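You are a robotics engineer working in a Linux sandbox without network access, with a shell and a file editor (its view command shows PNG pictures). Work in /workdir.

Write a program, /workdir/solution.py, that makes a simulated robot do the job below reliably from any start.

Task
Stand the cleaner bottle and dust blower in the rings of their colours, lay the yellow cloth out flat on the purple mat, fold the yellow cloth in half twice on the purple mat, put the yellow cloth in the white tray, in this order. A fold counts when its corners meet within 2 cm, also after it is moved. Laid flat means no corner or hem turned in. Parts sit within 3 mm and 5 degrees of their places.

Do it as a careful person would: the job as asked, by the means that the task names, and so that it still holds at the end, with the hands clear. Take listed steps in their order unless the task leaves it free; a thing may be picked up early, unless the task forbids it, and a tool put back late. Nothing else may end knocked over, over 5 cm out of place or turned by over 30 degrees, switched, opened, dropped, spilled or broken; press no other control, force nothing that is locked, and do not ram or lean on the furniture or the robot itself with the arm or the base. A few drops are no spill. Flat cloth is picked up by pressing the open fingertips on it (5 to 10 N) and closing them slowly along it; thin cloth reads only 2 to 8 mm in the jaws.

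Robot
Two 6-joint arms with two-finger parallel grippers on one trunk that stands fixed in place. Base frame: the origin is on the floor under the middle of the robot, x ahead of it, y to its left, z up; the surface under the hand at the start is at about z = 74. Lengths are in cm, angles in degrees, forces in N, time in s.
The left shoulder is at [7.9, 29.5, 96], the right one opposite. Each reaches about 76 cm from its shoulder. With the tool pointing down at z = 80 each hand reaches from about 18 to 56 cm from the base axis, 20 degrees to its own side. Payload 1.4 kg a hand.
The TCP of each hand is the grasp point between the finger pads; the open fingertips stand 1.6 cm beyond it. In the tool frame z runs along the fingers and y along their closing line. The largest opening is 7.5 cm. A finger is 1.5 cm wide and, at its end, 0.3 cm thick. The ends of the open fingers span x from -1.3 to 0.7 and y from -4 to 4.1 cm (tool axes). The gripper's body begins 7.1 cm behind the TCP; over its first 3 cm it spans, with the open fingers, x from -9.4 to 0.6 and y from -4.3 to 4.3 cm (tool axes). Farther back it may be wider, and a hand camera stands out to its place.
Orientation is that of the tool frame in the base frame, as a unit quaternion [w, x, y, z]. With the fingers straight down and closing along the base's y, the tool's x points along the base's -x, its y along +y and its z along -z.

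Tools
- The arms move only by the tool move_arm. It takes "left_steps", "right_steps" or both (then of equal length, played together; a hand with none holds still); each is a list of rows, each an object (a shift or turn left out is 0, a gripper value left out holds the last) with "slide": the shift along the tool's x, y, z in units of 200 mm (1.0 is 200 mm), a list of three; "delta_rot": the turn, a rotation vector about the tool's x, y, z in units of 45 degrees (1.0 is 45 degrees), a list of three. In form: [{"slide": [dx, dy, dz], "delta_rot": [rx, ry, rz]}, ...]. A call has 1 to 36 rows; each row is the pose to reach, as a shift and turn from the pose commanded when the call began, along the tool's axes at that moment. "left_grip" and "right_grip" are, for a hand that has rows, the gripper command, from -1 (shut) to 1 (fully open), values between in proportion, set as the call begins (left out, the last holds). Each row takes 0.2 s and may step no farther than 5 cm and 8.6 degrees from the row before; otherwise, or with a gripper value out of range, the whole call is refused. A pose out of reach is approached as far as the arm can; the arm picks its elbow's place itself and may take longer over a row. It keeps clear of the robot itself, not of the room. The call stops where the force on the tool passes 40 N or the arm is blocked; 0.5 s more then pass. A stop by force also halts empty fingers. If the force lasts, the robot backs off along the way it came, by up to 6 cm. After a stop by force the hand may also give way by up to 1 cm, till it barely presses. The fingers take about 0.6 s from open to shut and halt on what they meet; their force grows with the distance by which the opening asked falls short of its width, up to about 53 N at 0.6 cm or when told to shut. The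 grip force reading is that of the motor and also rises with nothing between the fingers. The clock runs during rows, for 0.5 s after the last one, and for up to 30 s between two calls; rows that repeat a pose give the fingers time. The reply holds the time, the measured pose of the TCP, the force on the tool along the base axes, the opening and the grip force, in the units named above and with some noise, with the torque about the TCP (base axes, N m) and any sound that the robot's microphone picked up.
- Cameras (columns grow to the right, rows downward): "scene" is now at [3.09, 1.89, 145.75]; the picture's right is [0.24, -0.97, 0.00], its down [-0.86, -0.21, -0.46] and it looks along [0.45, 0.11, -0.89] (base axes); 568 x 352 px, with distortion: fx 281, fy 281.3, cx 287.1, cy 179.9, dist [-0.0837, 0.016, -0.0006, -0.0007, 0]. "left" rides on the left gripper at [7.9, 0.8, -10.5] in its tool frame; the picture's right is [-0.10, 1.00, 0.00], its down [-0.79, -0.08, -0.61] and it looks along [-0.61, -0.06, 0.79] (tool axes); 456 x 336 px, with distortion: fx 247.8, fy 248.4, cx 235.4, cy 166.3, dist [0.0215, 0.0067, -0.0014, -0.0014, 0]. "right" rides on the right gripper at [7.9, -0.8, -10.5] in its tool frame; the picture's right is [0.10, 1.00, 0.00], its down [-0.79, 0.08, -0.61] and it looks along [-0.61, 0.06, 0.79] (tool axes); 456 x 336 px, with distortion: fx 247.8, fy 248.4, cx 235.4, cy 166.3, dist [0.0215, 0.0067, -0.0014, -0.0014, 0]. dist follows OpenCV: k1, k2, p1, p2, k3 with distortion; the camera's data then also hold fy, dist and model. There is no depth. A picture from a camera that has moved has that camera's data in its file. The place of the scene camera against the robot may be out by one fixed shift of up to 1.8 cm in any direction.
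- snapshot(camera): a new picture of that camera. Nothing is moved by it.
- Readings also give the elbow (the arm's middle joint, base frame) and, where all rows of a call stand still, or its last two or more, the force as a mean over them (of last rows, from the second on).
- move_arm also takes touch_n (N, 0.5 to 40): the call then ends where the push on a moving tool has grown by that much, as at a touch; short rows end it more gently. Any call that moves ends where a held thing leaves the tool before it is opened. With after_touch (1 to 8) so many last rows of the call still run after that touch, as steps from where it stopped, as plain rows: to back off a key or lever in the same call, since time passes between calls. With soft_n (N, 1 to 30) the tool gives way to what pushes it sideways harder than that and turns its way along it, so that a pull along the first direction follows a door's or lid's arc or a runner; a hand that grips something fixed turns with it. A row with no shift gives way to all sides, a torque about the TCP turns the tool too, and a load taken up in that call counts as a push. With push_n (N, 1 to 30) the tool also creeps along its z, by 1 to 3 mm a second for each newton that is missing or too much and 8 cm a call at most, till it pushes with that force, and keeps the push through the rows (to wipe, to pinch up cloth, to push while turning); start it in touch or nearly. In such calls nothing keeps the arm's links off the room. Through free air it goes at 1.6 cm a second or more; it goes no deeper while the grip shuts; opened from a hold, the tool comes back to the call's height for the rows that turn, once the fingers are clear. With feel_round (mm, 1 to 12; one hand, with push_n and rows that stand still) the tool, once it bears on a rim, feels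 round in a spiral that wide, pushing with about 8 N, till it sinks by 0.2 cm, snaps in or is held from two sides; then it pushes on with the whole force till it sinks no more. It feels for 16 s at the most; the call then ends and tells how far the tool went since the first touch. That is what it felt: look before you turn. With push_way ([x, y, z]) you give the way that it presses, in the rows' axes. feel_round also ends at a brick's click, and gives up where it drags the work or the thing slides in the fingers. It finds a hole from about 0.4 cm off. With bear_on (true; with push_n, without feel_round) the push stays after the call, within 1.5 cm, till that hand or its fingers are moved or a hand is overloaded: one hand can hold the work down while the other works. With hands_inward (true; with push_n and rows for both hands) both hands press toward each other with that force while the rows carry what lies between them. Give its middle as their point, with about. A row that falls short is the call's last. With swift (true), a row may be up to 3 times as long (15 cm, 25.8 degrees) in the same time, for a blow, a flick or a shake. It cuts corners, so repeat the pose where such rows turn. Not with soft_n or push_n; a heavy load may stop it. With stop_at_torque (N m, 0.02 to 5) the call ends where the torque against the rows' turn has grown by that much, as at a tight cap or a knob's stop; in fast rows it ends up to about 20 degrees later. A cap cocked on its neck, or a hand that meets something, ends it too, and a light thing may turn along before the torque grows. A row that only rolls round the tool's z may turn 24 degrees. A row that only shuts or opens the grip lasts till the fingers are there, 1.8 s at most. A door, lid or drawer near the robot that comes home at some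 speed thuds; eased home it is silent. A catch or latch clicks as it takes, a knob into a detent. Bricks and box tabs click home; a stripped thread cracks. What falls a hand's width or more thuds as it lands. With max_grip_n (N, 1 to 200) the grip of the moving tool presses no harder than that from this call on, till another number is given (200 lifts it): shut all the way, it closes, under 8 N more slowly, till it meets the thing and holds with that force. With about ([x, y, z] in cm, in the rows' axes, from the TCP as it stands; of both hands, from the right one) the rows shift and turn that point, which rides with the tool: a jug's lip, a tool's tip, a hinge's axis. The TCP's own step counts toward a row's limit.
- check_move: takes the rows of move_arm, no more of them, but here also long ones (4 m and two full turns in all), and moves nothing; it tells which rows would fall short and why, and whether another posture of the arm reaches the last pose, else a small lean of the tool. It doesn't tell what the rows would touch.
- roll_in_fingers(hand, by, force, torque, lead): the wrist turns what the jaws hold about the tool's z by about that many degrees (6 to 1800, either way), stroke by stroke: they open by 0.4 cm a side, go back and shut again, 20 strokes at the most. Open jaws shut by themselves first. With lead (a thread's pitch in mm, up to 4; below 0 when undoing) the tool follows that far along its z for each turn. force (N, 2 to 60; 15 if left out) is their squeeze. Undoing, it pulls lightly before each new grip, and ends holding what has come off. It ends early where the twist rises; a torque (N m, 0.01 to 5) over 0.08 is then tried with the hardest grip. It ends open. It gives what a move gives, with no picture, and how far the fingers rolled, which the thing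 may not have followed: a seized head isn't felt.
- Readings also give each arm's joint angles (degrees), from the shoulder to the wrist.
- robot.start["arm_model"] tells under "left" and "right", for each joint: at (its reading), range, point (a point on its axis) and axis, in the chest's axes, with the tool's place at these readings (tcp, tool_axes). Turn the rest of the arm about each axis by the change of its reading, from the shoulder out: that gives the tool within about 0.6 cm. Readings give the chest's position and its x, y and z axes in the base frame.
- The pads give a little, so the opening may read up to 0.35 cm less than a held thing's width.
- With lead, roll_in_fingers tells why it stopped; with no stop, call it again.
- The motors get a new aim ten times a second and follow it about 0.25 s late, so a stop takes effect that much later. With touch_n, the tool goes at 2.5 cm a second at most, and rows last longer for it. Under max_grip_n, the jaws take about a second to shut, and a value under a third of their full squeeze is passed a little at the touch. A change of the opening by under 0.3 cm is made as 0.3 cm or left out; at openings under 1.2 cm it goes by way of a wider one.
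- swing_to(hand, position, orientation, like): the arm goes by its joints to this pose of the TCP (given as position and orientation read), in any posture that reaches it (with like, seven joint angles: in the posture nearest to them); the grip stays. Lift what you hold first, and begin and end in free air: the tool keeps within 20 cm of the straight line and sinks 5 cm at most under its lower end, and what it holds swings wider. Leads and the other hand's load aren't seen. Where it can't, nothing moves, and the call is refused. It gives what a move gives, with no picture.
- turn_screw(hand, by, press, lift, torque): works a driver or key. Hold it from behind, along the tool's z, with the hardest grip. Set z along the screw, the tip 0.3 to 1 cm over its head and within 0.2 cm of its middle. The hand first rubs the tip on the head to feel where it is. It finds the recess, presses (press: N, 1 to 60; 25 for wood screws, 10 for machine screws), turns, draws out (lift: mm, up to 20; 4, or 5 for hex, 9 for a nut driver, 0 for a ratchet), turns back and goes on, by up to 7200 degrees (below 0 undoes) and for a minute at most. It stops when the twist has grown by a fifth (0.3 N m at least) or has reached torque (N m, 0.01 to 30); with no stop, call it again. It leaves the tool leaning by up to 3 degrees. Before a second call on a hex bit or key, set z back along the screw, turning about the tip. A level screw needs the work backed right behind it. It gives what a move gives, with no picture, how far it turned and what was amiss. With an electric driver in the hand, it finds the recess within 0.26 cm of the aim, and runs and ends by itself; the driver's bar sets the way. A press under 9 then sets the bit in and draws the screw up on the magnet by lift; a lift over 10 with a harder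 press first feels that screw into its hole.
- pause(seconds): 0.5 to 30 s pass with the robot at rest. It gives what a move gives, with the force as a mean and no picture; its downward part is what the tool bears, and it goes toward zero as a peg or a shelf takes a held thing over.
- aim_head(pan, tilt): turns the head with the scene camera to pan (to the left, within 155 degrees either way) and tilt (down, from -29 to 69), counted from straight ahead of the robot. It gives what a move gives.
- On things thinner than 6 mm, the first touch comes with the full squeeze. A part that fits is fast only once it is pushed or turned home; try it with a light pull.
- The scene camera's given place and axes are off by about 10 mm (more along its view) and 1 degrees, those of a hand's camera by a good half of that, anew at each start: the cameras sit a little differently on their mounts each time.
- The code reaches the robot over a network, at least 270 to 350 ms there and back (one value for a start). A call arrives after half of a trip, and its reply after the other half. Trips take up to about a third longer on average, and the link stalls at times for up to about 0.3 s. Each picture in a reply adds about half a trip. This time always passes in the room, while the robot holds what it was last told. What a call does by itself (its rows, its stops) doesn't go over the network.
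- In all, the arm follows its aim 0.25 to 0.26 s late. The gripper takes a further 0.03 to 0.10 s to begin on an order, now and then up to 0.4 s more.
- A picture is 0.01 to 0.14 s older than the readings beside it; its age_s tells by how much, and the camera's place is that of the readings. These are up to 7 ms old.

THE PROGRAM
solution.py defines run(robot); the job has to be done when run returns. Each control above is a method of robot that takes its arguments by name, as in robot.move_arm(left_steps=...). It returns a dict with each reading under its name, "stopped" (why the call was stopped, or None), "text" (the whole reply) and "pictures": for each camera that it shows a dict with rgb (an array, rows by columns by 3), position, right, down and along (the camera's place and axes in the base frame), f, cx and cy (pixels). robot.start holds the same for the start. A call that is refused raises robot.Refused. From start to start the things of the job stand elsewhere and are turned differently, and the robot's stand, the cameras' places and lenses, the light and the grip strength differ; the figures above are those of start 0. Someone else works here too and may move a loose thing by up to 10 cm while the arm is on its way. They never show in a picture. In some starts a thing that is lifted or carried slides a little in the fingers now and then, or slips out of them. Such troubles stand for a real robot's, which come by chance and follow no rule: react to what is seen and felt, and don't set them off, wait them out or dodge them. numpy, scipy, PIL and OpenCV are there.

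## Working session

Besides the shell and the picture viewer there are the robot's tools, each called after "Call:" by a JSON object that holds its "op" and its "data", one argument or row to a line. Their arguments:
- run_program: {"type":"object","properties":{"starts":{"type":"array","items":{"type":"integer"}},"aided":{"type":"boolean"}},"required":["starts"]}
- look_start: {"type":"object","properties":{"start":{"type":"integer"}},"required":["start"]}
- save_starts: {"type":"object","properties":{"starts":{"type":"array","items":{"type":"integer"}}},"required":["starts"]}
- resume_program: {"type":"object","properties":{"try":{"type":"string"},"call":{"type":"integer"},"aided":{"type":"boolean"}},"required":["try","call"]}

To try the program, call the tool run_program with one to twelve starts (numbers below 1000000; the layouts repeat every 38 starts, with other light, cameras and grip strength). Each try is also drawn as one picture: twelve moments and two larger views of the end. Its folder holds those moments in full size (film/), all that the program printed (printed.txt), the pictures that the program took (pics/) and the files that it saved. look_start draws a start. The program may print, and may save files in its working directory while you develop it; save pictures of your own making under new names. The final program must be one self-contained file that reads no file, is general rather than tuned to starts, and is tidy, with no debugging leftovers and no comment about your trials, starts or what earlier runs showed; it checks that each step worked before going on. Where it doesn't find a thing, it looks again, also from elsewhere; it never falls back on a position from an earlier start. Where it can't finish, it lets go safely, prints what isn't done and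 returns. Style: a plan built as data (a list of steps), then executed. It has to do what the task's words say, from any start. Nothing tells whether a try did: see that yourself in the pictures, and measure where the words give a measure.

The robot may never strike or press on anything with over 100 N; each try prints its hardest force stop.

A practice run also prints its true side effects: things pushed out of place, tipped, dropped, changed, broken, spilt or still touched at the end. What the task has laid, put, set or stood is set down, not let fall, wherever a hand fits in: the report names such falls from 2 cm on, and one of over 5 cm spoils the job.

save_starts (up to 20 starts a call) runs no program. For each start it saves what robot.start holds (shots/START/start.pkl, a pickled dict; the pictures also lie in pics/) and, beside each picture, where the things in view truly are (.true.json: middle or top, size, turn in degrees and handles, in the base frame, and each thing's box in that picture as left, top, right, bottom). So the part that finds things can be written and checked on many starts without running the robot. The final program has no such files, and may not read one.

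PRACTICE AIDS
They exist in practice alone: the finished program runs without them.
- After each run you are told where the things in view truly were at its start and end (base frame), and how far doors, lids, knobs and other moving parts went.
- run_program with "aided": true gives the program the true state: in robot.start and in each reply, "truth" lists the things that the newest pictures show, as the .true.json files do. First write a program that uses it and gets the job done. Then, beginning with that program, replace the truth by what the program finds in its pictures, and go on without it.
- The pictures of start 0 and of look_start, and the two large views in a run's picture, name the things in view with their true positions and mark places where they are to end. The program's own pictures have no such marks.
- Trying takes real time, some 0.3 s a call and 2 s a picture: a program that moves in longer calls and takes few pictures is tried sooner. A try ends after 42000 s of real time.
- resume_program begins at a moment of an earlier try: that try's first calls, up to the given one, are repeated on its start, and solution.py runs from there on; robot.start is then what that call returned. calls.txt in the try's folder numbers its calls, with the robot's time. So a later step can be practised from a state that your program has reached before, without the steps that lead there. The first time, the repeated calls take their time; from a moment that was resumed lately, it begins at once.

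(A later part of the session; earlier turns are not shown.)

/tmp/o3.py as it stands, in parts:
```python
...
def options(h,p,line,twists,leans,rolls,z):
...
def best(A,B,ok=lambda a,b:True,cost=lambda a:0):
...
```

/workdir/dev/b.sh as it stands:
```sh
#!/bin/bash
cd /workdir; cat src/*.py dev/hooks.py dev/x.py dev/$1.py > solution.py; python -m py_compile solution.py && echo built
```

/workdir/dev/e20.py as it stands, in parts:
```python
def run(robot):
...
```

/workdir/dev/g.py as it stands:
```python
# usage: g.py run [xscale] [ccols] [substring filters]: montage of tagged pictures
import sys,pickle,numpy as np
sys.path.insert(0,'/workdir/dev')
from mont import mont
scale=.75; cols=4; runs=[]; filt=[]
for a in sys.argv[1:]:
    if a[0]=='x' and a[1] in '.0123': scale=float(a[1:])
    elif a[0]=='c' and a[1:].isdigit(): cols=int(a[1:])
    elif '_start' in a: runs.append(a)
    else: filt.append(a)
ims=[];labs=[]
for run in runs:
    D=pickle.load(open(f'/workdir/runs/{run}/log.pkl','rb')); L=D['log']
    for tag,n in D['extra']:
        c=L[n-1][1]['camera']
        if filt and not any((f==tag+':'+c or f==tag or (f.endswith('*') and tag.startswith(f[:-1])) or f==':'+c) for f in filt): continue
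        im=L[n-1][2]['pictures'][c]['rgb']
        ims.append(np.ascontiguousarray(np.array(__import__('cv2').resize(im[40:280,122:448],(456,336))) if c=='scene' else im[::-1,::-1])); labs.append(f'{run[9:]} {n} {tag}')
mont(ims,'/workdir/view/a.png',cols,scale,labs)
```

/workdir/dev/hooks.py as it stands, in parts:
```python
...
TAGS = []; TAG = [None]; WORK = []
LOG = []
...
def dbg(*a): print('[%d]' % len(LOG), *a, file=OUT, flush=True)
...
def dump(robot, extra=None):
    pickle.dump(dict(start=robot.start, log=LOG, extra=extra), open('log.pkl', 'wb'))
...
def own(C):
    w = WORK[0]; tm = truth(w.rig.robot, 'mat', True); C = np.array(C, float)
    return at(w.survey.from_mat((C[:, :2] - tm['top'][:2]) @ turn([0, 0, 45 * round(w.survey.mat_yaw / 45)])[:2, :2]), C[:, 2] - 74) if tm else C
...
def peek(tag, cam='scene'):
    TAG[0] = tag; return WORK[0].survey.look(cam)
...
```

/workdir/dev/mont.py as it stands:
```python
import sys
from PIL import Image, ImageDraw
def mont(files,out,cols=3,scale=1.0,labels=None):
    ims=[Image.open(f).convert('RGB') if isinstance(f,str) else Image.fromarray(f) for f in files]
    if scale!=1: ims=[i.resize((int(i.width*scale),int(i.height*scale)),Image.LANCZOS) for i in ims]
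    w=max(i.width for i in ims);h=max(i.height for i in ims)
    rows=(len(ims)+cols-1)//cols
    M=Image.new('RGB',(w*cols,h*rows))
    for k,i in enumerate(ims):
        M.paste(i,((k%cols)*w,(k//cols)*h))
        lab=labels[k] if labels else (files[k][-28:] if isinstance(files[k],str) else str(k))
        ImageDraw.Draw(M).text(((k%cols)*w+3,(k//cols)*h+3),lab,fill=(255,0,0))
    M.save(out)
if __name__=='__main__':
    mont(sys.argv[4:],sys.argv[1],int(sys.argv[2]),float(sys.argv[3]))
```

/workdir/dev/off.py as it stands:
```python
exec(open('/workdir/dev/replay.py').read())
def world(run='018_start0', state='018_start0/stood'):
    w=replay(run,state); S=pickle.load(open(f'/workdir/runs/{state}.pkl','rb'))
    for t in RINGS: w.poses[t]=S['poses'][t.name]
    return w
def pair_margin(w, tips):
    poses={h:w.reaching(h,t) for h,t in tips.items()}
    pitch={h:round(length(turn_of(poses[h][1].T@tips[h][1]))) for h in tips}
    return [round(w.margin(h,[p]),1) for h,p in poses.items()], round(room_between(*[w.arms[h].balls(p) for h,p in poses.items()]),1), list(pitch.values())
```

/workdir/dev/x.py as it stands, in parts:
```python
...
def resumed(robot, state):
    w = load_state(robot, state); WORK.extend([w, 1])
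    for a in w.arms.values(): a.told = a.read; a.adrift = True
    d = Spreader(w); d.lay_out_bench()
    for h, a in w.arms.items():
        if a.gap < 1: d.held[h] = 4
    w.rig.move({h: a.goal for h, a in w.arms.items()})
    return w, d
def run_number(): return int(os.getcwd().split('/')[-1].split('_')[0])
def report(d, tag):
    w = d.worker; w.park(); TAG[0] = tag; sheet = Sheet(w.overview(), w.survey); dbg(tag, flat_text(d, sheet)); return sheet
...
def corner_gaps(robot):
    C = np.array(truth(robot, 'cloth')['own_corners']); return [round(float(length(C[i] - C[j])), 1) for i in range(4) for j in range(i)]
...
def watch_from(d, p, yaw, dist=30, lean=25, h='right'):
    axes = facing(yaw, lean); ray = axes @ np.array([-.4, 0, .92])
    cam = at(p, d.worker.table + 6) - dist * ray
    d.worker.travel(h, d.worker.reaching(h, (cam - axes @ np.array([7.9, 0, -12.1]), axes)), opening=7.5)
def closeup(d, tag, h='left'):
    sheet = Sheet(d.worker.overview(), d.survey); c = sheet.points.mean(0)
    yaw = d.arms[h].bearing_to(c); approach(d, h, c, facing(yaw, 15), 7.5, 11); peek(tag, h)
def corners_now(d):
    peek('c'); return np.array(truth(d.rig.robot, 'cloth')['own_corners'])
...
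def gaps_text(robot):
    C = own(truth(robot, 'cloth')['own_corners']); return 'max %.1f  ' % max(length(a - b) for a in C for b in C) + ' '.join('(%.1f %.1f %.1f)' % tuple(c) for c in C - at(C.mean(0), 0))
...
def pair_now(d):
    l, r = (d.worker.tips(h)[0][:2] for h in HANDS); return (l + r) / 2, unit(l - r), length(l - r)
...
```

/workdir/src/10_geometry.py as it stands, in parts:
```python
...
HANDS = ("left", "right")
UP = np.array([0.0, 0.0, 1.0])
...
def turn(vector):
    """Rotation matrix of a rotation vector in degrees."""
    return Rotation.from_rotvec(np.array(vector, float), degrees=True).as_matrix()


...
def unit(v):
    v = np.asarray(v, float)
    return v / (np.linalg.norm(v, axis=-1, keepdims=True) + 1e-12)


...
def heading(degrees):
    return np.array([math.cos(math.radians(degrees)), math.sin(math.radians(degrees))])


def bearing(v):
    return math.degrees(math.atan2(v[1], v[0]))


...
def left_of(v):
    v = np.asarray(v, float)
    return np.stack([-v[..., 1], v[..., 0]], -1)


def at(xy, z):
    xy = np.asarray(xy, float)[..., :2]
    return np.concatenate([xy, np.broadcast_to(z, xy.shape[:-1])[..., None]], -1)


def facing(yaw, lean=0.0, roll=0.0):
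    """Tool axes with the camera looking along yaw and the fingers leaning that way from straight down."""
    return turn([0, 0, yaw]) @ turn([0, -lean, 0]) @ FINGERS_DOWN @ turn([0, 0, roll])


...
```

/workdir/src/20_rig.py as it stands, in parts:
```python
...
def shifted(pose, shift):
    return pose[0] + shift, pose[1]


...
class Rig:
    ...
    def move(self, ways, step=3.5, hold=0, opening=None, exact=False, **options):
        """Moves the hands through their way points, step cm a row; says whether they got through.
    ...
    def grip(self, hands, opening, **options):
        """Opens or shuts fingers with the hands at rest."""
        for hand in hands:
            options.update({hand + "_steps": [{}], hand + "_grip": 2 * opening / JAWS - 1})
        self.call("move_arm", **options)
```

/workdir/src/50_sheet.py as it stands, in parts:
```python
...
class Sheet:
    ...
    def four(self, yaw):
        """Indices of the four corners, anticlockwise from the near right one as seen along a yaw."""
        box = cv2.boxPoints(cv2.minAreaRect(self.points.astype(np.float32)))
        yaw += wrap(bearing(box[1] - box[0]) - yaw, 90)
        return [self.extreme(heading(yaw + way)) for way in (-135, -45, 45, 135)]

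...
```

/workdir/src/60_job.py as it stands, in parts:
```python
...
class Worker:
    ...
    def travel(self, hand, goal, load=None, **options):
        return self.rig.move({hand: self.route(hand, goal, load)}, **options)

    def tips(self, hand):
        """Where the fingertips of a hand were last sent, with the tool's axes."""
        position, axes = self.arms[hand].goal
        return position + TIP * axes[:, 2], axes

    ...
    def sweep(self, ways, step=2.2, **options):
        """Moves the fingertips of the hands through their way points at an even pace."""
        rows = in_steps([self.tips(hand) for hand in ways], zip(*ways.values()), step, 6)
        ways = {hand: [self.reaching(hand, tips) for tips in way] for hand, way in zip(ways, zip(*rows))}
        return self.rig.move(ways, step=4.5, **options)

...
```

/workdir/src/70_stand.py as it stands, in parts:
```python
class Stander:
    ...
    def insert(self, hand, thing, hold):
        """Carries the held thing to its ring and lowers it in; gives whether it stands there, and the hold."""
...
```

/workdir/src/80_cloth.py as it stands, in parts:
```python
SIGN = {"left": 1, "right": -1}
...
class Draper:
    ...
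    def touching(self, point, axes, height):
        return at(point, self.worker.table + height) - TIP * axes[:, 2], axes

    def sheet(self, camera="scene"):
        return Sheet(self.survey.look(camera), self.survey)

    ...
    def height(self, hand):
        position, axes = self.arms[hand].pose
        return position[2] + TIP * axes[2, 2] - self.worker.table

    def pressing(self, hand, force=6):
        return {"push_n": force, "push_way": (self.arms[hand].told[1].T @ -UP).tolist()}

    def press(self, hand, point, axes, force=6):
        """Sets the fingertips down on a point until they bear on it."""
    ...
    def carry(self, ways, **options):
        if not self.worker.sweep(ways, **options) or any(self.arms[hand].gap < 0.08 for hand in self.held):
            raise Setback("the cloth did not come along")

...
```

View /workdir/view/a.png

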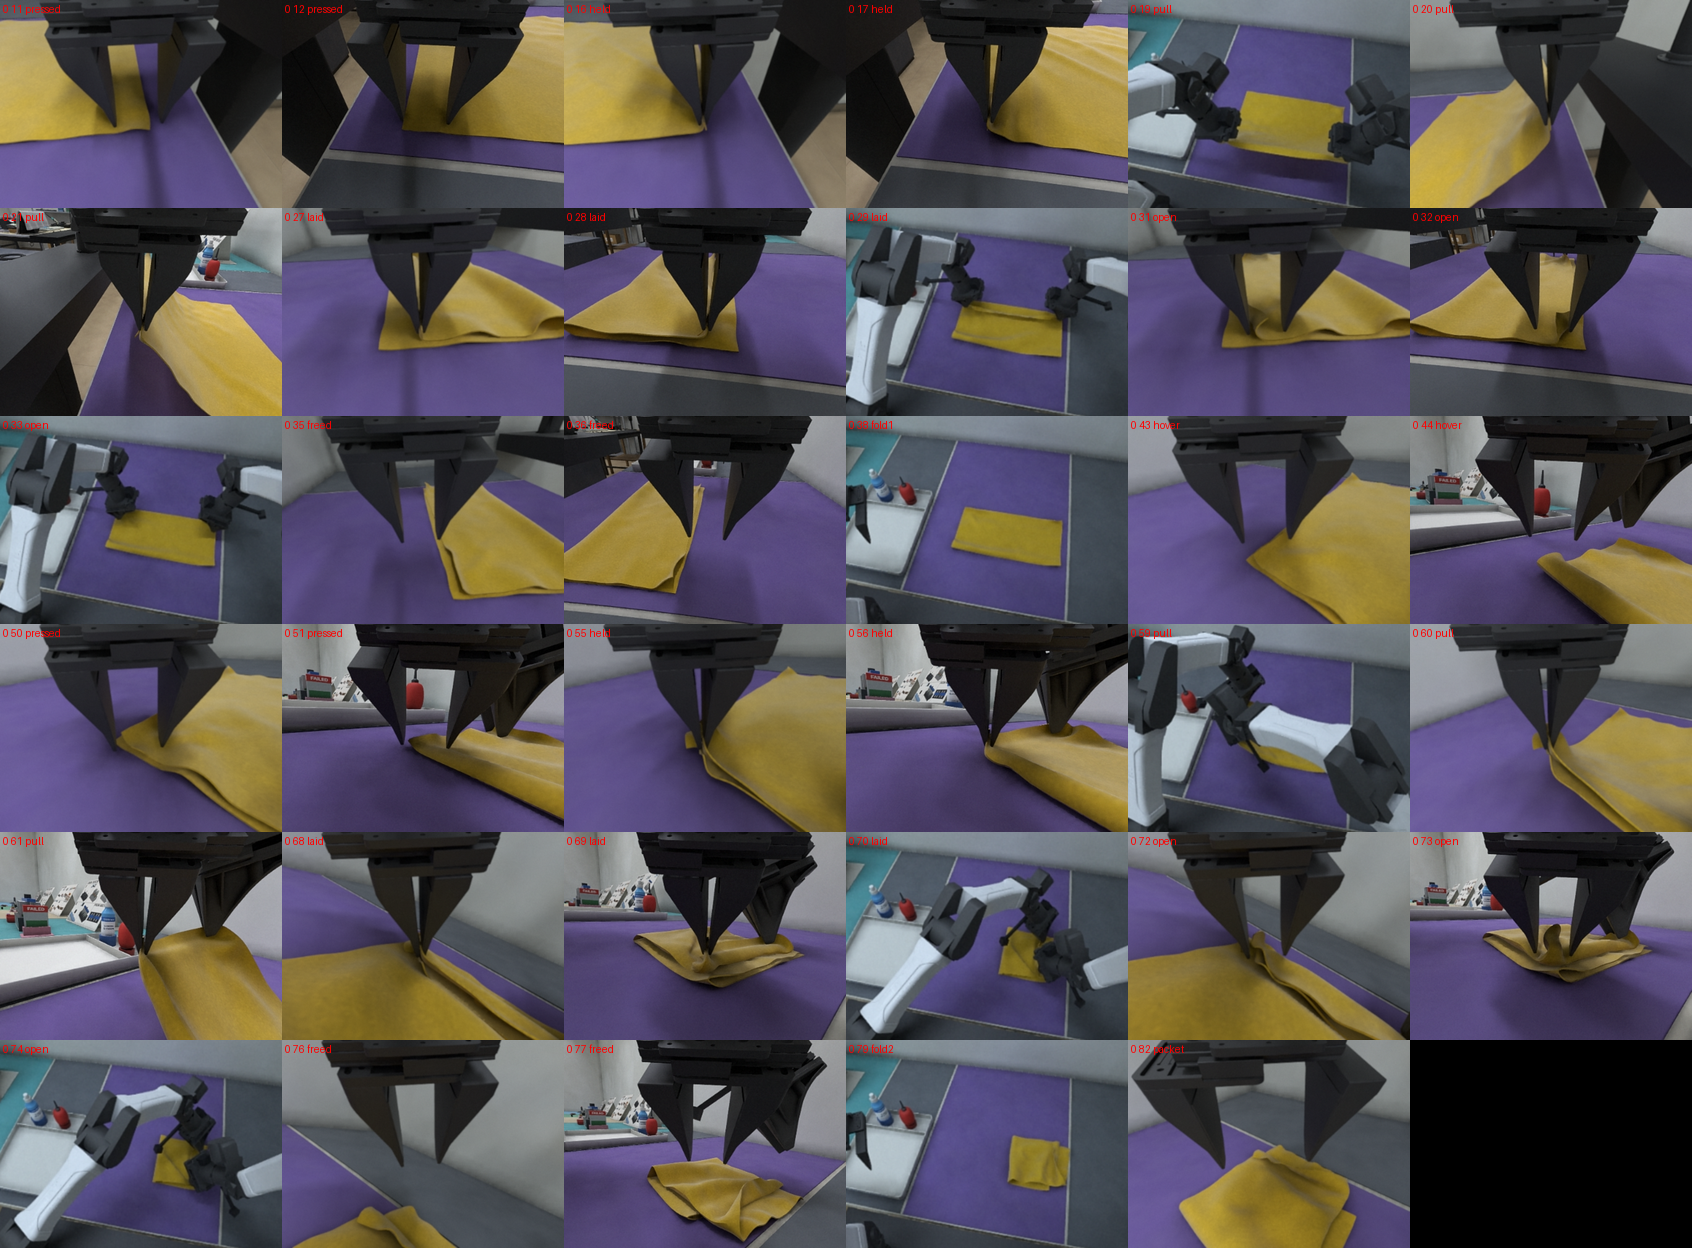

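```bash
cd /workdir && cat > dev/z.py <<'E'
# usage: z.py run [ccols] [kzoom] n n ...: zoom on the fingertips in hand pictures
import sys,pickle,numpy as np,cv2
sys.path.insert(0,'/workdir/dev')
from mont import mont
ims=[];labs=[];cols=4;k=2.4
for a in sys.argv[1:]:
    if '_start' in a: run=a; D=pickle.load(open(f'/workdir/runs/{a}/log.pkl','rb')); L=D['log']; T={n:t for t,n in D['extra']}; continue
    if a[0]=='c': cols=int(a[1:]); continue
    if a[0]=='k': k=float(a[1:]); continue
    for n in ([int(a)] if a.isdigit() else [n for n,t in T.items() if a in (t, t+':'+L[n-1][1]['camera']) and L[n-1][1]['camera']!='scene']):
        c=L[n-1][1]['camera']; im=L[n-1][2]['pictures'][c]['rgb'][::-1,::-1]
        w,h=int(420/k),int(320/k); cx,cy=221,205
        ims.append(cv2.resize(np.ascontiguousarray(im[max(0,cy-h//2):cy+h//2,max(0,cx-w//2):cx+w//2]),(420,320),interpolation=cv2.INTER_CUBIC)); labs.append(f'{run[:3]} {n} {T[n]} {c}')
mont(ims,'/workdir/view/a.png',cols,1,labs)
E
python dev/z.py 033_start0 k2 16 27 31 35 17 28 32 36 55 68 72 76 56 69 73 77
```

```text
(no output)
```

View /workdir/view/a.png

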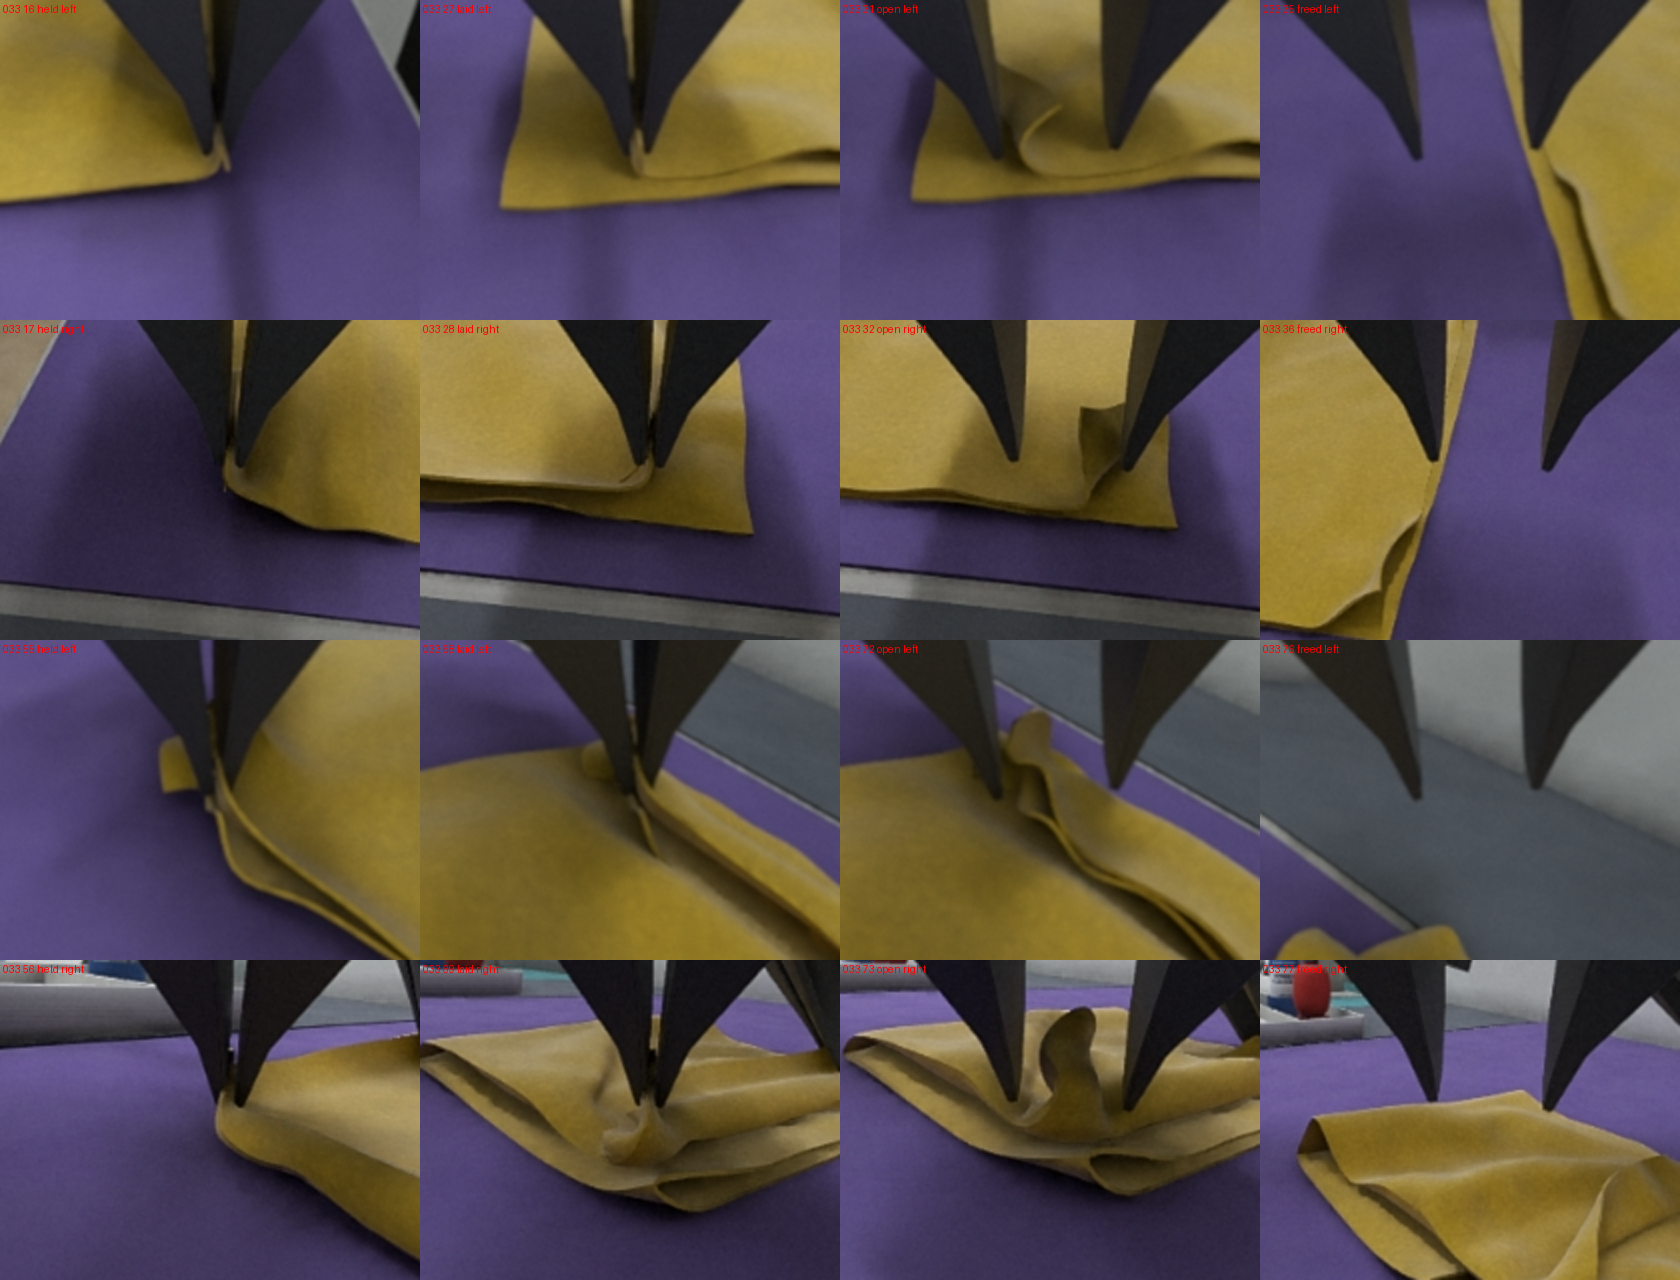

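```bash
cd /workdir && sed -n '178,186p' runs/033_start0/calls.txt | cut -c1-200; sed -n '1,/^for psi/p' /tmp/o2.py | head -n -1 > /tmp/o3.py && cat >> /tmp/o3.py <<'E'
w.tray=(w.tray[0]+[0,-5],w.tray[1])
L=(-30,-20,-10,0,10,20,30,42)
line=heading(0); sg={'left':1,'right':-1}
for cx in (41,45,49):
  for cy in (10,20):
    c=np.array([cx,cy])
    for tw in (0,-15):
        A=options('left',c+7.2*line,line,(tw,),L,(0,),0); out=[]
        for tws,rolls in (((30,),(0,)),((45,),(0,)),((0,20),(0,20,40)),((30,45),(0,20,40))):
            out.append(best(A,options('right',c-7.2*line,line,tws,L,rolls,1.5))[1:4])
        print('pinch',cx,cy,tw,out,flush=True)
  for cy in (-12,-4):
    c=np.array([cx,cy])
    A=options('left',c+7.2*line,line,(0,),L,(0,-20,-40),2); B=options('right',c-7.2*line,line,(0,),L,(0,20,40),2)
    print('release',cx,cy,best(A,B,cost=lambda a:abs(a[3])*.03),'single level',[o[1] for o in A if o[1][3]==0])
E
timeout 500 python /tmp/o3.py
```

```text
178 370.5 s move_arm
179 370.8 s snapshot
180 371.3 s snapshot
181 371.8 s snapshot
182 379.2 s move_arm
183 379.6 s snapshot
184 381.0 s move_arm
185 381.3 s snapshot
186 381.7 s snapshot
pinch 41 10 0 [(1.5, (0, 0, 0, 0), (0, 30, 42, 0)), (0.7, (0, 0, 0, 0), (0, 45, 42, 0)), (2.7, (0, 0, 0, 0), (0, 20, 30, 40)), (1.9, (0, 0, 0, 0), (0, 30, 30, 20))]
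pinch 41 10 -15 [(3.0, (0, -15, 0, 0), (0, 30, 42, 0)), (2.7, (0, -15, 20, 0), (0, 45, 42, 0)), (4.4, (0, -15, 0, 0), (0, 20, 30, 40)), (3.0, (0, -15, 0, 0), (0, 30, 42, 0))]
pinch 41 20 0 [(2.6, (0, 0, -10, 0), (0, 30, 42, 0)), (2.8, (0, 0, -10, 0), (0, 45, 42, 0)), (6.1, (0, 0, -10, 0), (180, 0, -20, 40)), (3.6, (0, 0, -10, 0), (0, 30, 30, 20))]
pinch 41 20 -15 [(3.0, (0, -15, 0, 0), (0, 30, 42, 0)), (3.3, (0, -15, -10, 0), (0, 45, 42, 0)), (7.5, (0, -15, -10, 0), (180, 0, -20, 40)), (4.5, (0, -15, -10, 0), (0, 30, 30, 20))]
release 41 -12 (4.6, 7.4, (0, 0, 0, -40), (0, 0, 10, 40), 1.8) single level [(0, 0, 42, 0)]
release 41 -4 (4.6, 7.4, (0, 0, 0, -40), (0, 0, 10, 40), 1.8) single level [(0, 0, 20, 0), (0, 0, 30, 0), (0, 0, 42, 0)]
pinch 45 10 0 [(0.6, (0, 0, 20, 0), (0, 30, 42, 0)), (0.1, (0, 0, 30, 0), (0, 45, 42, 0)), (2.8, (0, 0, 10, 0), (0, 0, 42, 40)), (1.1, (0, 0, 20, 0), (0, 45, 30, 20))]
pinch 45 10 -15 [(2.6, (0, -15, 10, 0), (0, 30, 42, 0)), (2.7, (0, -15, 20, 0), (0, 45, 42, 0)), (4.5, (0, -15, 10, 0), (0, 0, 42, 40)), (2.7, (0, -15, 20, 0), (0, 45, 42, 0))]
pinch 45 20 0 [(1.5, (0, 0, 0, 0), (0, 30, 42, 0)), (0.7, (0, 0, 0, 0), (0, 45, 42, 0)), (4.1, (0, 0, 0, 0), (0, 0, 42, 40)), (1.9, (0, 0, 0, 0), (0, 30, 30, 20))]
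pinch 45 20 -15 [(2.6, (0, -15, 10, 0), (0, 30, 42, 0)), (2.7, (0, -15, 20, 0), (0, 45, 42, 0)), (5.7, (0, -15, 0, 0), (0, 0, 42, 40)), (3.0, (0, -15, 0, 0), (0, 45, 30, 20))]
release 45 -12 (3.8, 6.2, (0, 0, 10, -40), (0, 0, 42, 40), 1.7) single level [(0, 0, 42, 0)]
release 45 -4 (5.2, 7.4, (0, 0, 0, -40), (0, 0, 42, 20), 1.8) single level [(0, 0, 30, 0), (0, 0, 42, 0)]
pinch 49 10 0 [(0.6, (0, 0, 20, 0), (0, 30, 42, 0)), (0.1, (0, 0, 30, 0), (0, 45, 42, 0)), (1.5, (0, 0, 20, 0), (0, 20, 42, 20)), (1.1, (0, 0, 20, 0), (0, 45, 30, 20))]
pinch 49 10 -15 [(2.2, (0, -15, 20, 0), (0, 30, 42, 0)), (2.7, (0, -15, 20, 0), (0, 45, 42, 0)), (3.0, (0, -15, 20, 0), (0, 20, 30, 40)), (2.7, (0, -15, 20, 0), (0, 45, 42, 0))]
pinch 49 20 0 [(0.6, (0, 0, 20, 0), (0, 30, 42, 0)), (0.1, (0, 0, 30, 0), (0, 45, 42, 0)), (2.8, (0, 0, 10, 0), (0, 0, 42, 40)), (1.1, (0, 0, 20, 0), (0, 45, 30, 20))]
pinch 49 20 -15 [(2.6, (0, -15, 10, 0), (0, 30, 42, 0)), (2.7, (0, -15, 20, 0), (0, 45, 42, 0)), (4.5, (0, -15, 10, 0), (0, 0, 42, 40)), (2.7, (0, -15, 20, 0), (0, 45, 42, 0))]
release 49 -12 (1.4, 3.8, (0, 0, 20, -40), (0, 0, 42, 40), 1.7) single level []
release 49 -4 (3.8, 6.2, (0, 0, 10, -40), (0, 0, 42, 40), 1.7) single level [(0, 0, 42, 0)]
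```

```bash
cd /workdir && python - <<'E'
import pickle,numpy as np
D=pickle.load(open('runs/033_start0/log.pkl','rb'))
for i in (8,12,14,51):
    n,k,r,dt=D['log'][i]; print(i+1,n,k,{a:b for a,b in r.items() if a not in('pictures','truth') and 'joint' not in a and 'elbow' not in a and 'chest' not in a})
E
sed -n '1,/^for psi/p' /tmp/o2.py | head -n -1 > /tmp/o3.py && cat >> /tmp/o3.py <<'E'
w.tray=(w.tray[0]+[0,-5],w.tray[1])
L=(-30,-20,-10,0,10,20,30,42)
for psi in (0,10):
  line=heading(psi)
  for cx in (42,44,46):
    for cy in (-6,-2,2):
        c=np.array([cx,cy])+16.2*left_of(line)
        A=options('left',c+16.1*line,line,(0,-10),L,(0,),0); B=options('right',c-16.1*line,line,(0,10),L,(0,),0)
        print('pinch',psi,cx,cy,best(A,B,cost=lambda a:abs(a[1])*.05),len(A),len(B))
    for ry in (-6,-2,2,6):
        c=np.array([cx-1.5,ry])
        A=options('left',c+16.1*line,line,(0,-15),L,(0,),1); B=options('right',c-16.1*line,line,(0,),L,(0,),1)
        print('   release',psi,cx-1.5,ry,best(A,B,cost=lambda a:abs(a[1])*.05),len(A),len(B))
E
timeout 500 python /tmp/o3.py
```

```text
9 move_arm {'push_n': 6, 'push_way': [0.162568170460417, 0.02142842237158897, 0.9864646028448338], 'left_steps': 4, 'right_steps': 4} {'stopped': None, 't': 370.5, 'left_position': [26.63, 20.64, 75.69], 'left_orientation': [0.053, 0.709, 0.702, -0.046], 'left_ft_force': [-3.6, 1.0, 8.9], 'left_mean force': [-1.9, 0.84, 4.98], 'left_ft_torque': [-0.03, -0.16, -0.03], 'left_finger_gap': 3.98, 'left_finger_force': 0.1, 'right_position': [27.61, -10.56, 76.03], 'right_orientation': [-0.083, 0.73, -0.677, -0.05], 'right_ft_force': [-0.9, -0.8, 8.8], 'right_mean force': [-0.28, -0.58, 5.67], 'right_ft_torque': [-0.05, 0.15, 0.04], 'right_finger_gap': 4.0, 'right_finger_force': 0.2, 'head pan,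 tilt': [11.3, 60.1]}
13 move_arm {'push_n': 6, 'push_way': [0.16255247216177893, 0.021457459391990466, 0.9864665585961512], 'left_steps': 8, 'left_grip': -1.0, 'right_steps': 8, 'right_grip': -1.0} {'stopped': None, 't': 379.2, 'left_position': [27.6, 20.47, 75.7], 'left_orientation': [0.069, 0.71, 0.7, -0.034], 'left_ft_force': [1.1, 0.0, 7.2], 'left_mean force': [0.65, 0.25, 6.71], 'left_ft_torque': [-0.01, -0.05, -0.02], 'left_finger_gap': 0.22, 'left_finger_force': 52.6, 'right_position': [27.67, -10.47, 76.02], 'right_orientation': [-0.081, 0.732, -0.675, -0.05], 'right_ft_force': [-1.8, -0.9, 7.7], 'right_mean force': [-1.52, -1.23, 7.87], 'right_ft_torque': [0.0, 0.06, 0.02], 'right_finger_gap': 0.28, 'right_finger_force': 9.5, 'head pan, tilt': [11.3, 60.1]}
15 move_arm {'left_steps': 2, 'right_steps': 2} {'stopped': None, 't': 381.0, 'left_position': [26.95, 20.52, 76.82], 'left_orientation': [0.047, 0.708, 0.702, -0.056], 'left_ft_force': [1.4, 0.0, -1.2], 'left_ft_torque': [0.05, -0.05, 0.0], 'left_finger_gap': 0.22, 'left_finger_force': 52.6, 'right_position': [27.63, -10.39, 77.23], 'right_orientation': [-0.089, 0.732, -0.673, -0.052], 'right_ft_force': [0.7, 0.8, -2.0], 'right_ft_torque': [0.04, -0.01, -0.01], 'right_finger_gap': 0.28, 'right_finger_force': 9.8, 'head pan, tilt': [11.3, 60.1]}
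52 move_arm {'push_n': 6, 'push_way': [0.5480074033017984, 0.012053595039503864, 0.8363866311527174], 'left_steps': 8, 'left_grip': -1.0, 'right_steps': 8, 'right_grip': -1.0} {'stopped': None, 't': 426.0, 'left_position': [50.54, 20.02, 75.82], 'left_orientation': [0.157, 0.384, 0.906, -0.086], 'left_ft_force': [-0.5, -1.6, 8.4], 'left_mean force': [-1.64, -0.88, 7.63], 'left_ft_torque': [-0.01, 0.13, 0.02], 'left_finger_gap': 0.25, 'left_finger_force': 53.0, 'right_position': [37.71, 22.09, 77.31], 'right_orientation': [0.373, -0.38, 0.834, 0.143], 'right_ft_force': [-1.5, -3.6, 8.2], 'right_mean force': [-1.02, -4.19, 7.79], 'right_ft_torque': [-0.1, 0.05, 0.0], 'right_finger_gap': 0.23, 'right_finger_force': 53.0, 'head pan, tilt': [11.3, 60.1]}
pinch 0 42 -6 (-2.6, -2.6, (0, 0, 20, 0), (0, 0, -20, 0), 2.5) 6 1
pinch 0 42 -2 (-9,) 6 0
pinch 0 42 2 (-9,) 6 0
   release 0 40.5 -6 (-3.5, -2.7, (0, -15, 42, 0), (0, 0, -20, 0), 1.6) 2 2
   release 0 40.5 -2 (-2.2, -1.5, (0, -15, 30, 0), (0, 0, -20, 0), 1.6) 4 2
   release 0 40.5 2 (-2.3, -1.6, (0, -15, 30, 0), (0, 0, -20, 0), 1.6) 4 2
   release 0 40.5 6 (-2.1, -2.1, (0, 0, 20, 0), (0, 0, -20, 0), 1.6) 6 2
pinch 0 44 -6 (-2.4, -1.9, (0, -10, 30, 0), (0, 0, -10, 0), 2.3) 4 2
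pinch 0 44 -2 (-9,) 6 0
pinch 0 44 2 (-9,) 6 0
   release 0 42.5 -6 (-1.0, -0.2, (0, -15, 42, 0), (0, 0, -10, 0), 0.9) 2 3
   release 0 42.5 -2 (-0.7, 0.1, (0, -15, 30, 0), (0, 0, -10, 0), 0.9) 3 3
   release 0 42.5 2 (-1.1, -0.4, (0, -15, 30, 0), (0, 0, -10, 0), 0.9) 4 3
   release 0 42.5 6 (-1.5, -0.7, (0, -15, 30, 0), (0, 0, -10, 0), 0.9) 4 3
pinch 0 46 -6 (-1.8, -1.8, (0, 0, 30, 0), (0, 0, 0, 0), 2.0) 4 4
pinch 0 46 -2 (-2.4, -1.9, (0, -10, 30, 0), (0, 0, 0, 0), 2.0) 4 1
pinch 0 46 2 (-1.6, -1.6, (0, 0, 42, 0), (180, 0, -10, 0), 1.1) 6 1
   release 0 44.5 -6 (-1.2, -0.4, (0, -15, 42, 0), (0, 0, -10, 0), 2.6) 1 3
   release 0 44.5 -2 (-1.7, -0.9, (0, -15, 42, 0), (0, 0, -10, 0), 2.6) 2 3
   release 0 44.5 2 (-1.7, -0.9, (0, -15, 30, 0), (0, 0, -10, 0), 2.6) 3 3
   release 0 44.5 6 (-2.2, -1.5, (0, -15, 30, 0), (0, 0, -10, 0), 2.9) 4 2
pinch 10 42 -6 (0.2, 0.2, (0, 0, 20, 0), (0, 0, -30, 0), 1.4) 8 1
pinch 10 42 -2 (-9,) 8 0
pinch 10 42 2 (-9,) 8 0
   release 10 40.5 -6 (-0.5, 0.2, (0, -15, 30, 0), (0, 0, -20, 0), 1.9) 3 2
   release 10 40.5 -2 (-0.7, 0.1, (0, -15, 30, 0), (0, 0, -20, 0), 1.9) 4 2
   release 10 40.5 2 (0.2, 0.2, (0, 0, 20, 0), (0, 0, -20, 0), 1.9) 6 2
   release 10 40.5 6 (0.3, 0.3, (0, 0, 20, 0), (0, 0, -20, 0), 1.9) 6 2
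pinch 10 44 -6 (-0.0, -0.0, (0, 0, 20, 0), (0, 0, -20, 0), 2.3) 6 2
pinch 10 44 -2 (-9,) 8 0
pinch 10 44 2 (-9,) 8 0
   release 10 42.5 -6 (0.4, 1.2, (0, -15, 42, 0), (0, 0, -10, 0), 1.2) 2 3
   release 10 42.5 -2 (1.3, 2.1, (0, -15, 30, 0), (0, 0, -10, 0), 1.2) 3 3
   release 10 42.5 2 (0.8, 1.6, (0, -15, 30, 0), (0, 0, -10, 0), 1.2) 4 3
   release 10 42.5 6 (0.8, 0.8, (0, 0, 20, 0), (0, 0, -10, 0), 1.2) 6 3
pinch 10 46 -6 (0.2, 0.2, (0, 0, 20, 0), (0, 0, -10, 0), 1.8) 6 3
pinch 10 46 -2 (-0.3, -0.3, (0, 0, 20, 0), (0, 0, -10, 0), 1.8) 6 1
pinch 10 46 2 (-9,) 6 0
   release 10 44.5 -6 (3.7, 4.5, (0, -15, 42, 0), (0, 0, 0, 0), 0.9) 1 4
   release 10 44.5 -2 (2.9, 3.6, (0, -15, 42, 0), (0, 0, 0, 0), 0.9) 2 4
   release 10 44.5 2 (3.1, 3.9, (0, -15, 30, 0), (0, 0, 0, 0), 0.9) 4 4
   release 10 44.5 6 (2.2, 3.0, (0, -15, 30, 0), (0, 0, 0, 0), 0.9) 4 3
```

```bash
cd /workdir && cat >> dev/x.py <<'E'
def heights_text(d): return str([round(float(d.height(h)), 2) for h in HANDS])
def pressing_for(d, hands, force): return {'push_n': force, 'push_way': unit(np.mean([d.arms[h].told[1].T @ -UP for h in hands], 0)).tolist()}
def settle(d, hands, force):
    for _ in range(4):
        b = {h: d.height(h) for h in hands}
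        d.rig.move({h: d.arms[h].goal for h in hands}, hold=3, **pressing_for(d, hands, force))
        if all(b[h] - d.height(h) < .25 for h in hands): break
def rise(d, hands, z=7): d.worker.sweep({h: [shifted(d.worker.tips(h), v * UP) for v in (1.5, z)] for h in hands})
def pat_sweep(d, spots, way, stack=.5, force=3, opening=3):
    "the back finger is brought over each spot and pressed down"
    w = d.worker; w.rig.grip(list(spots), opening); d.held.clear()
    w.sweep({h: [(at(p + (opening / 2 - 1) * way, w.table + stack + .6), w.tips(h)[1]), (at(p + opening / 2 * way, w.table + stack + .3), w.tips(h)[1])] for h, p in spots.items()}, step=.8, exact=True)
    for h in spots: peek('swept', h)
    settle(d, list(spots), force); dbg('pat', heights_text(d))
    for h in spots: peek('pat', h)
    rise(d, list(spots))
    for h in spots: peek('freed', h)
def anchored_spread(d, spots, way, back=5.2, tilt=4, force=3, wide=6.2, axes=None):
    "spots: the hem's place"
    w = d.worker; hands = list(spots)
    axes = {h: turn(at(-left_of(way) * tilt, 0)) @ (axes or {})[h] if axes else turn(at(-left_of(way) * tilt, 0)) @ w.tips(h)[1] for h in hands}
    w.sweep({h: [(at(p - back * way, w.table + 4.5), axes[h])] for h, p in spots.items()}, opening=1.2, hold=1)
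    w.sweep({h: [(at(p - back * way, w.table + 1.2), axes[h])] for h, p in spots.items()}, step=1, exact=True)
    settle(d, hands, force); dbg('anchor', heights_text(d))
    for h in hands: peek('anchor', h)
    for gap in np.linspace(1.2, wide, 5)[1:]:
        w.rig.move({h: shifted(d.arms[h].goal, at(way * (wide - 1.2) / 8, 0)) for h in hands}, opening=gap, **pressing_for(d, hands, force))
    dbg('spread', heights_text(d), [((w.tips(h)[0][:2] - spots[h]) @ way).round(2) for h in hands])
    for h in hands: peek('spread', h)
    rise(d, hands)
    for h in hands: peek('freed', h)
def fold_mu(d, h='left', from_open=.5, opening=4, out=.6, reach=3., lift=11, z=1.8):
    w = d.worker; sheet = report(d, 'before'); P = sheet.points[sheet.four(w.survey.mat_yaw)]; u = unit(P[2] + P[3] - P[0] - P[1]); n = -left_of(u)
    C = own(corners_now(d))[:, :2]; L = C[(C - C.mean(0)) @ u > 0]; off = from_open * 17
    p = L.mean(0) - off * n - (opening / 2 - out) * u; axes = facing(bearing(n), 25)
    w.travel(h, d.touching(p, axes, 4), opening=opening); d.press(h, p, axes); peek('pressed', h)
    w.rig.move({h: d.arms[h].goal}, hold=7, opening=0, **d.pressing(h)); d.held[h] = opening
    dbg('closed', d.arms[h].gap, 'moved', ' '.join('(%.1f %.1f)' % tuple(v[:2]) for v in own(corners_now(d))[:, :2] - C))
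    watch_from(d, p - 25 * u, 90, 34, 35)
    d.carry({h: [(at(p, w.table + 1.5), axes), (at(p, w.table + lift), axes)]}); peek('pull', h); peek('pull', 'right')
    C = own(corners_now(d))[:, :2]; far = C[(C - p) @ u < -12].mean(0); end = far - off * n + reach * u; axes = facing(bearing(n), 38)
    d.carry({h: [(at(end + 14.5 * u, w.table + 13), axes)]}, step=2); peek('apex', h); peek('apex', 'right')
    d.carry({h: [(at(end + 2 * u, w.table + z + 2.1), axes), (at(end, w.table + z), axes)]}, step=1.6, hold=1); peek('laid', h); peek('laid', 'right'); peek('laid')
    pat_sweep(d, {h: end - (reach - .7) * u}, -u, stack=1.0); peek('freed', 'right')
E
cat > dev/e21.py <<'E'
def run(robot):
    try:
        w, d = resumed(robot, '018_start0/stood'); v = run_number() % 2
        C = own(corners_now(d))[:, :2]; mid, line, span = pair_now(d); way = -left_of(line)
        far = C[np.argsort(C @ way)[2:]]; far = far[np.argsort(-far @ line)]
        if v == 0: pat_sweep(d, {h: c - .7 * way - SIGN[h] * .8 * line for h, c in zip(HANDS, far)}, way)
        else:
            w.rig.grip(HANDS, 3); d.held.clear(); rise(d, HANDS, 3.6)
            anchored_spread(d, {h: c - SIGN[h] * 1.0 * line for h, c in zip(HANDS, far)}, way, axes={h: facing(bearing(-SIGN[h] * line), 8) for h in HANDS})
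        report(d, 'fold1'); dbg('GAPS', corner_gaps(robot), 'CALL', len(LOG))
        fold_mu(d, from_open=(.5, .33)[v]); report(d, 'fold2'); dbg('GAPS', gaps_text(robot))
        closeup(d, 'packet')
    except (Trouble, Setback) as e:
        dbg('TROUBLE', e); peek('trouble')
    finally:
        dump(robot, TAGS)
E
dev/b.sh e21
```

```text
built
```

Call:
{"op": "resume_program", "data": {
  "try": "033_start0",
  "call": 198,
  "aided": true
}}

```text
start 0: the program ran to its end; ended at 463 s after 52 calls; force stops 0; side effects: none; picture: runs/034_start0/film.png
truly, at the start (base frame, cm): blue screen cleaner bottle middle [42.9, 16.1, 81.2], turned -69.0 degrees; red dust blower middle [60.9, 7.5, 80.4], turned 2.0 degrees; yellow cloth middle [43.9, -23.8, 75.8], its own corners [[37.6, -19.3, 74.1], [36.0, -30.8, 74.1], [51.3, -24.1, 74.1], [43.5, -15.6, 74.5]], 25% lying open; purple mat top [54.6, 8.6, 74.0], turned -90.0 degrees; white tray top [36.8, 46.9, 74.4], turned -90.0 degrees; white tray middle [40.6, 46.9, 75.8], turned -90.0 degrees
truly, at the end (base frame, cm): blue screen cleaner bottle middle [53.0, 51.9, 81.6], turned -22.0 degrees; yellow cloth middle [44.4, -0.6, 74.5], its own corners [[52.4, -9.0, 75.4], [43.6, 0.5, 74.6], [53.1, -9.4, 74.2], [53.1, -8.7, 74.9]], 25% lying open; purple mat top [54.6, 8.6, 74.0], turned -90.0 degrees
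```

Call:
{"op": "resume_program", "data": {
  "try": "033_start0",
  "call": 198,
  "aided": true
}}

```text
start 0: the program ran to its end; ended at 472 s after 59 calls; force stops 0; side effects: none; picture: runs/035_start0/film.png
truly, at the start (base frame, cm): blue screen cleaner bottle middle [42.9, 16.1, 81.2], turned -69.0 degrees; red dust blower middle [60.9, 7.5, 80.4], turned 2.0 degrees; yellow cloth middle [43.9, -23.8, 75.8], its own corners [[37.6, -19.3, 74.1], [36.0, -30.8, 74.1], [51.3, -24.1, 74.1], [43.5, -15.6, 74.5]], 25% lying open; purple mat top [54.6, 8.6, 74.0], turned -90.0 degrees; white tray top [36.8, 46.9, 74.4], turned -90.0 degrees; white tray middle [40.6, 46.9, 75.8], turned -90.0 degrees
truly, at the end (base frame, cm): blue screen cleaner bottle middle [53.0, 51.9, 81.6], turned -22.0 degrees; yellow cloth middle [45.4, -1.2, 74.5], its own corners [[52.9, -10.6, 75.1], [53.7, -9.6, 75.1], [53.6, -9.8, 74.3], [53.5, -10.1, 74.4]], 26% lying open; purple mat top [54.6, 8.6, 74.0], turned -90.0 degrees
```

```bash
cd /workdir && cat runs/034_start0/dbg.txt runs/035_start0/dbg.txt | cut -c1-150; python dev/g.py 034_start0 035_start0 x.62 c6 swept pat anchor spread freed pull apex laid:left laid:right fold2 packet
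```

```text
[2]   <c> t=395 open 0.50 top 2.8 (49.0 20.9 0.7) (52.8 21.0 0.2) (51.9 -14.3 0.2) (48.0 -13.1 0.7) sides [ 3.8 35.3  4.1 34. ]
[9] pat [0.33, -0.19]
[16]   <fold1> t=412 open 0.51 top 2.0 (51.8 20.9 1.3) (52.8 21.0 0.1) (51.9 -14.3 0.2) (51.7 -13.7 1.6) sides [ 1.6 35.3  1.5 34.6]
[16] fold1 share 0.495 sides [16.6 34.7 16.5 35.8] diag [38.8 39.1] ang [101, 96, 98, 96] dev -0.3/0.1 -0.3/0.1 -0.4/0.0 -1.1/0.0
[16] GAPS [1.6, 35.2, 35.3, 34.6, 34.7, 1.5] CALL 16
[17]   <before> t=412 open 0.51 top 2.0 (51.8 20.9 1.3) (52.8 21.0 0.1) (51.9 -14.3 0.2) (51.7 -13.7 1.6) sides [ 1.6 35.3  1.5 34.6]
[17] before share 0.495 sides [16.6 34.7 16.5 35.7] diag [38.7 39.1] ang [101, 96, 98, 96] dev -0.3/0.1 -0.2/0.1 -0.4/0.0 -1.1/0.0
[18]   <c> t=412 open 0.51 top 2.0 (51.8 20.9 1.3) (52.8 21.0 0.1) (51.9 -14.3 0.2) (51.7 -13.7 1.6) sides [ 1.6 35.3  1.5 34.6]
[23] pressed left h 0.24 off [ 0.04 -0.2 ] [-2.39  1.32  8.39]
[26]   <c> t=427 open 0.49 top 1.8 (51.2 21.7 1.8) (52.5 21.3 0.2) (51.9 -14.3 0.2) (51.7 -13.5 1.6) sides [ 2.1 35.6  1.6 35.1]
[26] closed 0.62 moved (-0.6 0.7) (-0.3 0.3) (0.0 0.0) (0.0 0.2)
[31]   <c> t=434 open 0.43 top 12.4 (49.6 23.1 10.7) (45.7 22.6 4.0) (51.8 -9.7 0.2) (51.6 -8.8 1.6) sides [ 7.8 33.1  1.7 33.2]
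[38]   <laid> t=442 open 0.25 top 3.9 (46.8 -0.4 3.6) (42.5 0.7 0.7) (51.8 -9.7 0.2) (51.6 -8.9 1.6) sides [ 5.3 14.   1.6  9.9]
[43] pat [0.96, 18.55]
[45]    REACH left hand  row 4 (row 4: the arm would meet the other arm; short by 1.1 cm and 0.0 degrees)
[49]   <fold2> t=458 open 0.25 top 2.7 (51.1 -9.2 1.4) (42.4 0.3 0.6) (51.8 -9.7 0.2) (51.8 -9.0 0.9) sides [13.  13.7  1.   0.9]
[49] fold2 share 0.253 sides [16.7 17.1 17.9 17.3] diag [24.5 24.2] ang [106, 97, 91, 100] dev -0.4/0.0 -0.3/0.3 -0.3/0.0 -0.9/0.0
[49] GAPS max 13.7  (1.8 -2.4 1.4) (-6.9 7.2 0.6) (2.5 -2.8 0.2) (2.5 -2.1 0.9)
[50]   <closeup> t=458 open 0.25 top 2.7 (51.1 -9.2 1.4) (42.4 0.3 0.6) (51.8 -9.7 0.2) (51.8 -9.0 0.9) sides [13.  13.7  1.   0.9]
[2]   <c> t=395 open 0.50 top 2.8 (49.0 20.9 0.7) (52.8 21.0 0.2) (51.9 -14.3 0.2) (48.0 -13.1 0.7) sides [ 3.8 35.3  4.1 34. ]
[10] anchor [0.26, -0.07]
[16] spread [0.39, 0.07] [np.float64(-2.91), np.float64(-2.87)]
[23]   <fold1> t=422 open 0.51 top 2.0 (51.3 21.3 1.4) (52.8 21.0 0.1) (51.9 -14.3 0.2) (51.6 -13.9 1.7) sides [ 2.  35.3  1.6 35.1]
[23] fold1 share 0.497 sides [16.8 35.3 16.3 35.6] diag [38.8 39.4] ang [102, 93, 97, 95] dev -0.4/0.0 -0.4/0.0 -0.3/0.0 -0.9/0.0
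[23] GAPS [2.0, 35.5, 35.3, 35.1, 34.9, 1.6] CALL 23
[24]   <before> t=422 open 0.51 top 2.0 (51.3 21.3 1.4) (52.8 21.0 0.1) (51.9 -14.3 0.2) (51.6 -13.9 1.7) sides [ 2.  35.3  1.6 35.1]
[24] before share 0.497 sides [16.8 35.3 16.3 35.6] diag [38.8 39.4] ang [102, 94, 97, 95] dev -0.4/0.0 -0.4/0.0 -0.4/0.0 -0.9/0.0
[25]   <c> t=422 open 0.51 top 2.0 (51.3 21.3 1.4) (52.8 21.0 0.1) (51.9 -14.3 0.2) (51.6 -13.9 1.7) sides [ 2.  35.3  1.6 35.1]
[30] pressed left h 0.27 off [0.04 0.09] [-3.16  0.85  8.39]
[33]   <c> t=436 open 0.49 top 2.9 (50.7 21.4 2.9) (51.8 21.8 0.2) (51.9 -13.8 0.3) (51.8 -13.1 1.7) sides [ 3.  35.6  1.6 34.4]
[33] closed 0.37 moved (-0.6 0.1) (-1.0 0.8) (0.0 0.5) (0.2 0.8)
[38]   <c> t=442 open 0.43 top 13.1 (49.9 20.7 13.1) (51.0 22.5 10.6) (52.3 -10.1 0.3) (52.1 -9.4 1.8) sides [ 3.2 34.1  1.7 32.2]
[45]   <laid> t=451 open 0.26 top 4.5 (51.2 -4.7 4.5) (51.3 -3.4 3.5) (52.3 -10.1 0.3) (52.1 -9.6 1.8) sides [1.6 7.4 1.6 5.6]
[50] pat [0.89, 18.96]
[52]    REACH left hand  row 4 (row 4: the arm would meet the other arm; short by 1.5 cm and 0.0 degrees)
[56]   <fold2> t=467 open 0.26 top 3.2 (51.6 -10.9 1.1) (52.4 -9.9 1.1) (52.3 -10.1 0.3) (52.2 -10.4 0.4) sides [1.3 0.8 0.3 1. ]
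[56] fold2 share 0.262 sides [17.3 17.7 17.5 17.1] diag [24.7 24.5] ang [99, 102, 99, 101] dev -0.4/0.0 -0.8/0.0 -0.5/0.0 -0.4/0.0
[56] GAPS max 1.3  (-0.5 -0.6 1.1) (0.3 0.4 1.1) (0.2 0.2 0.3) (0.1 -0.1 0.4)
[57]   <closeup> t=467 open 0.26 top 3.2 (51.6 -10.9 1.1) (52.4 -9.9 1.1) (52.3 -10.1 0.3) (52.2 -10.4 0.4) sides [1.3 0.8 0.3 1. ]
```

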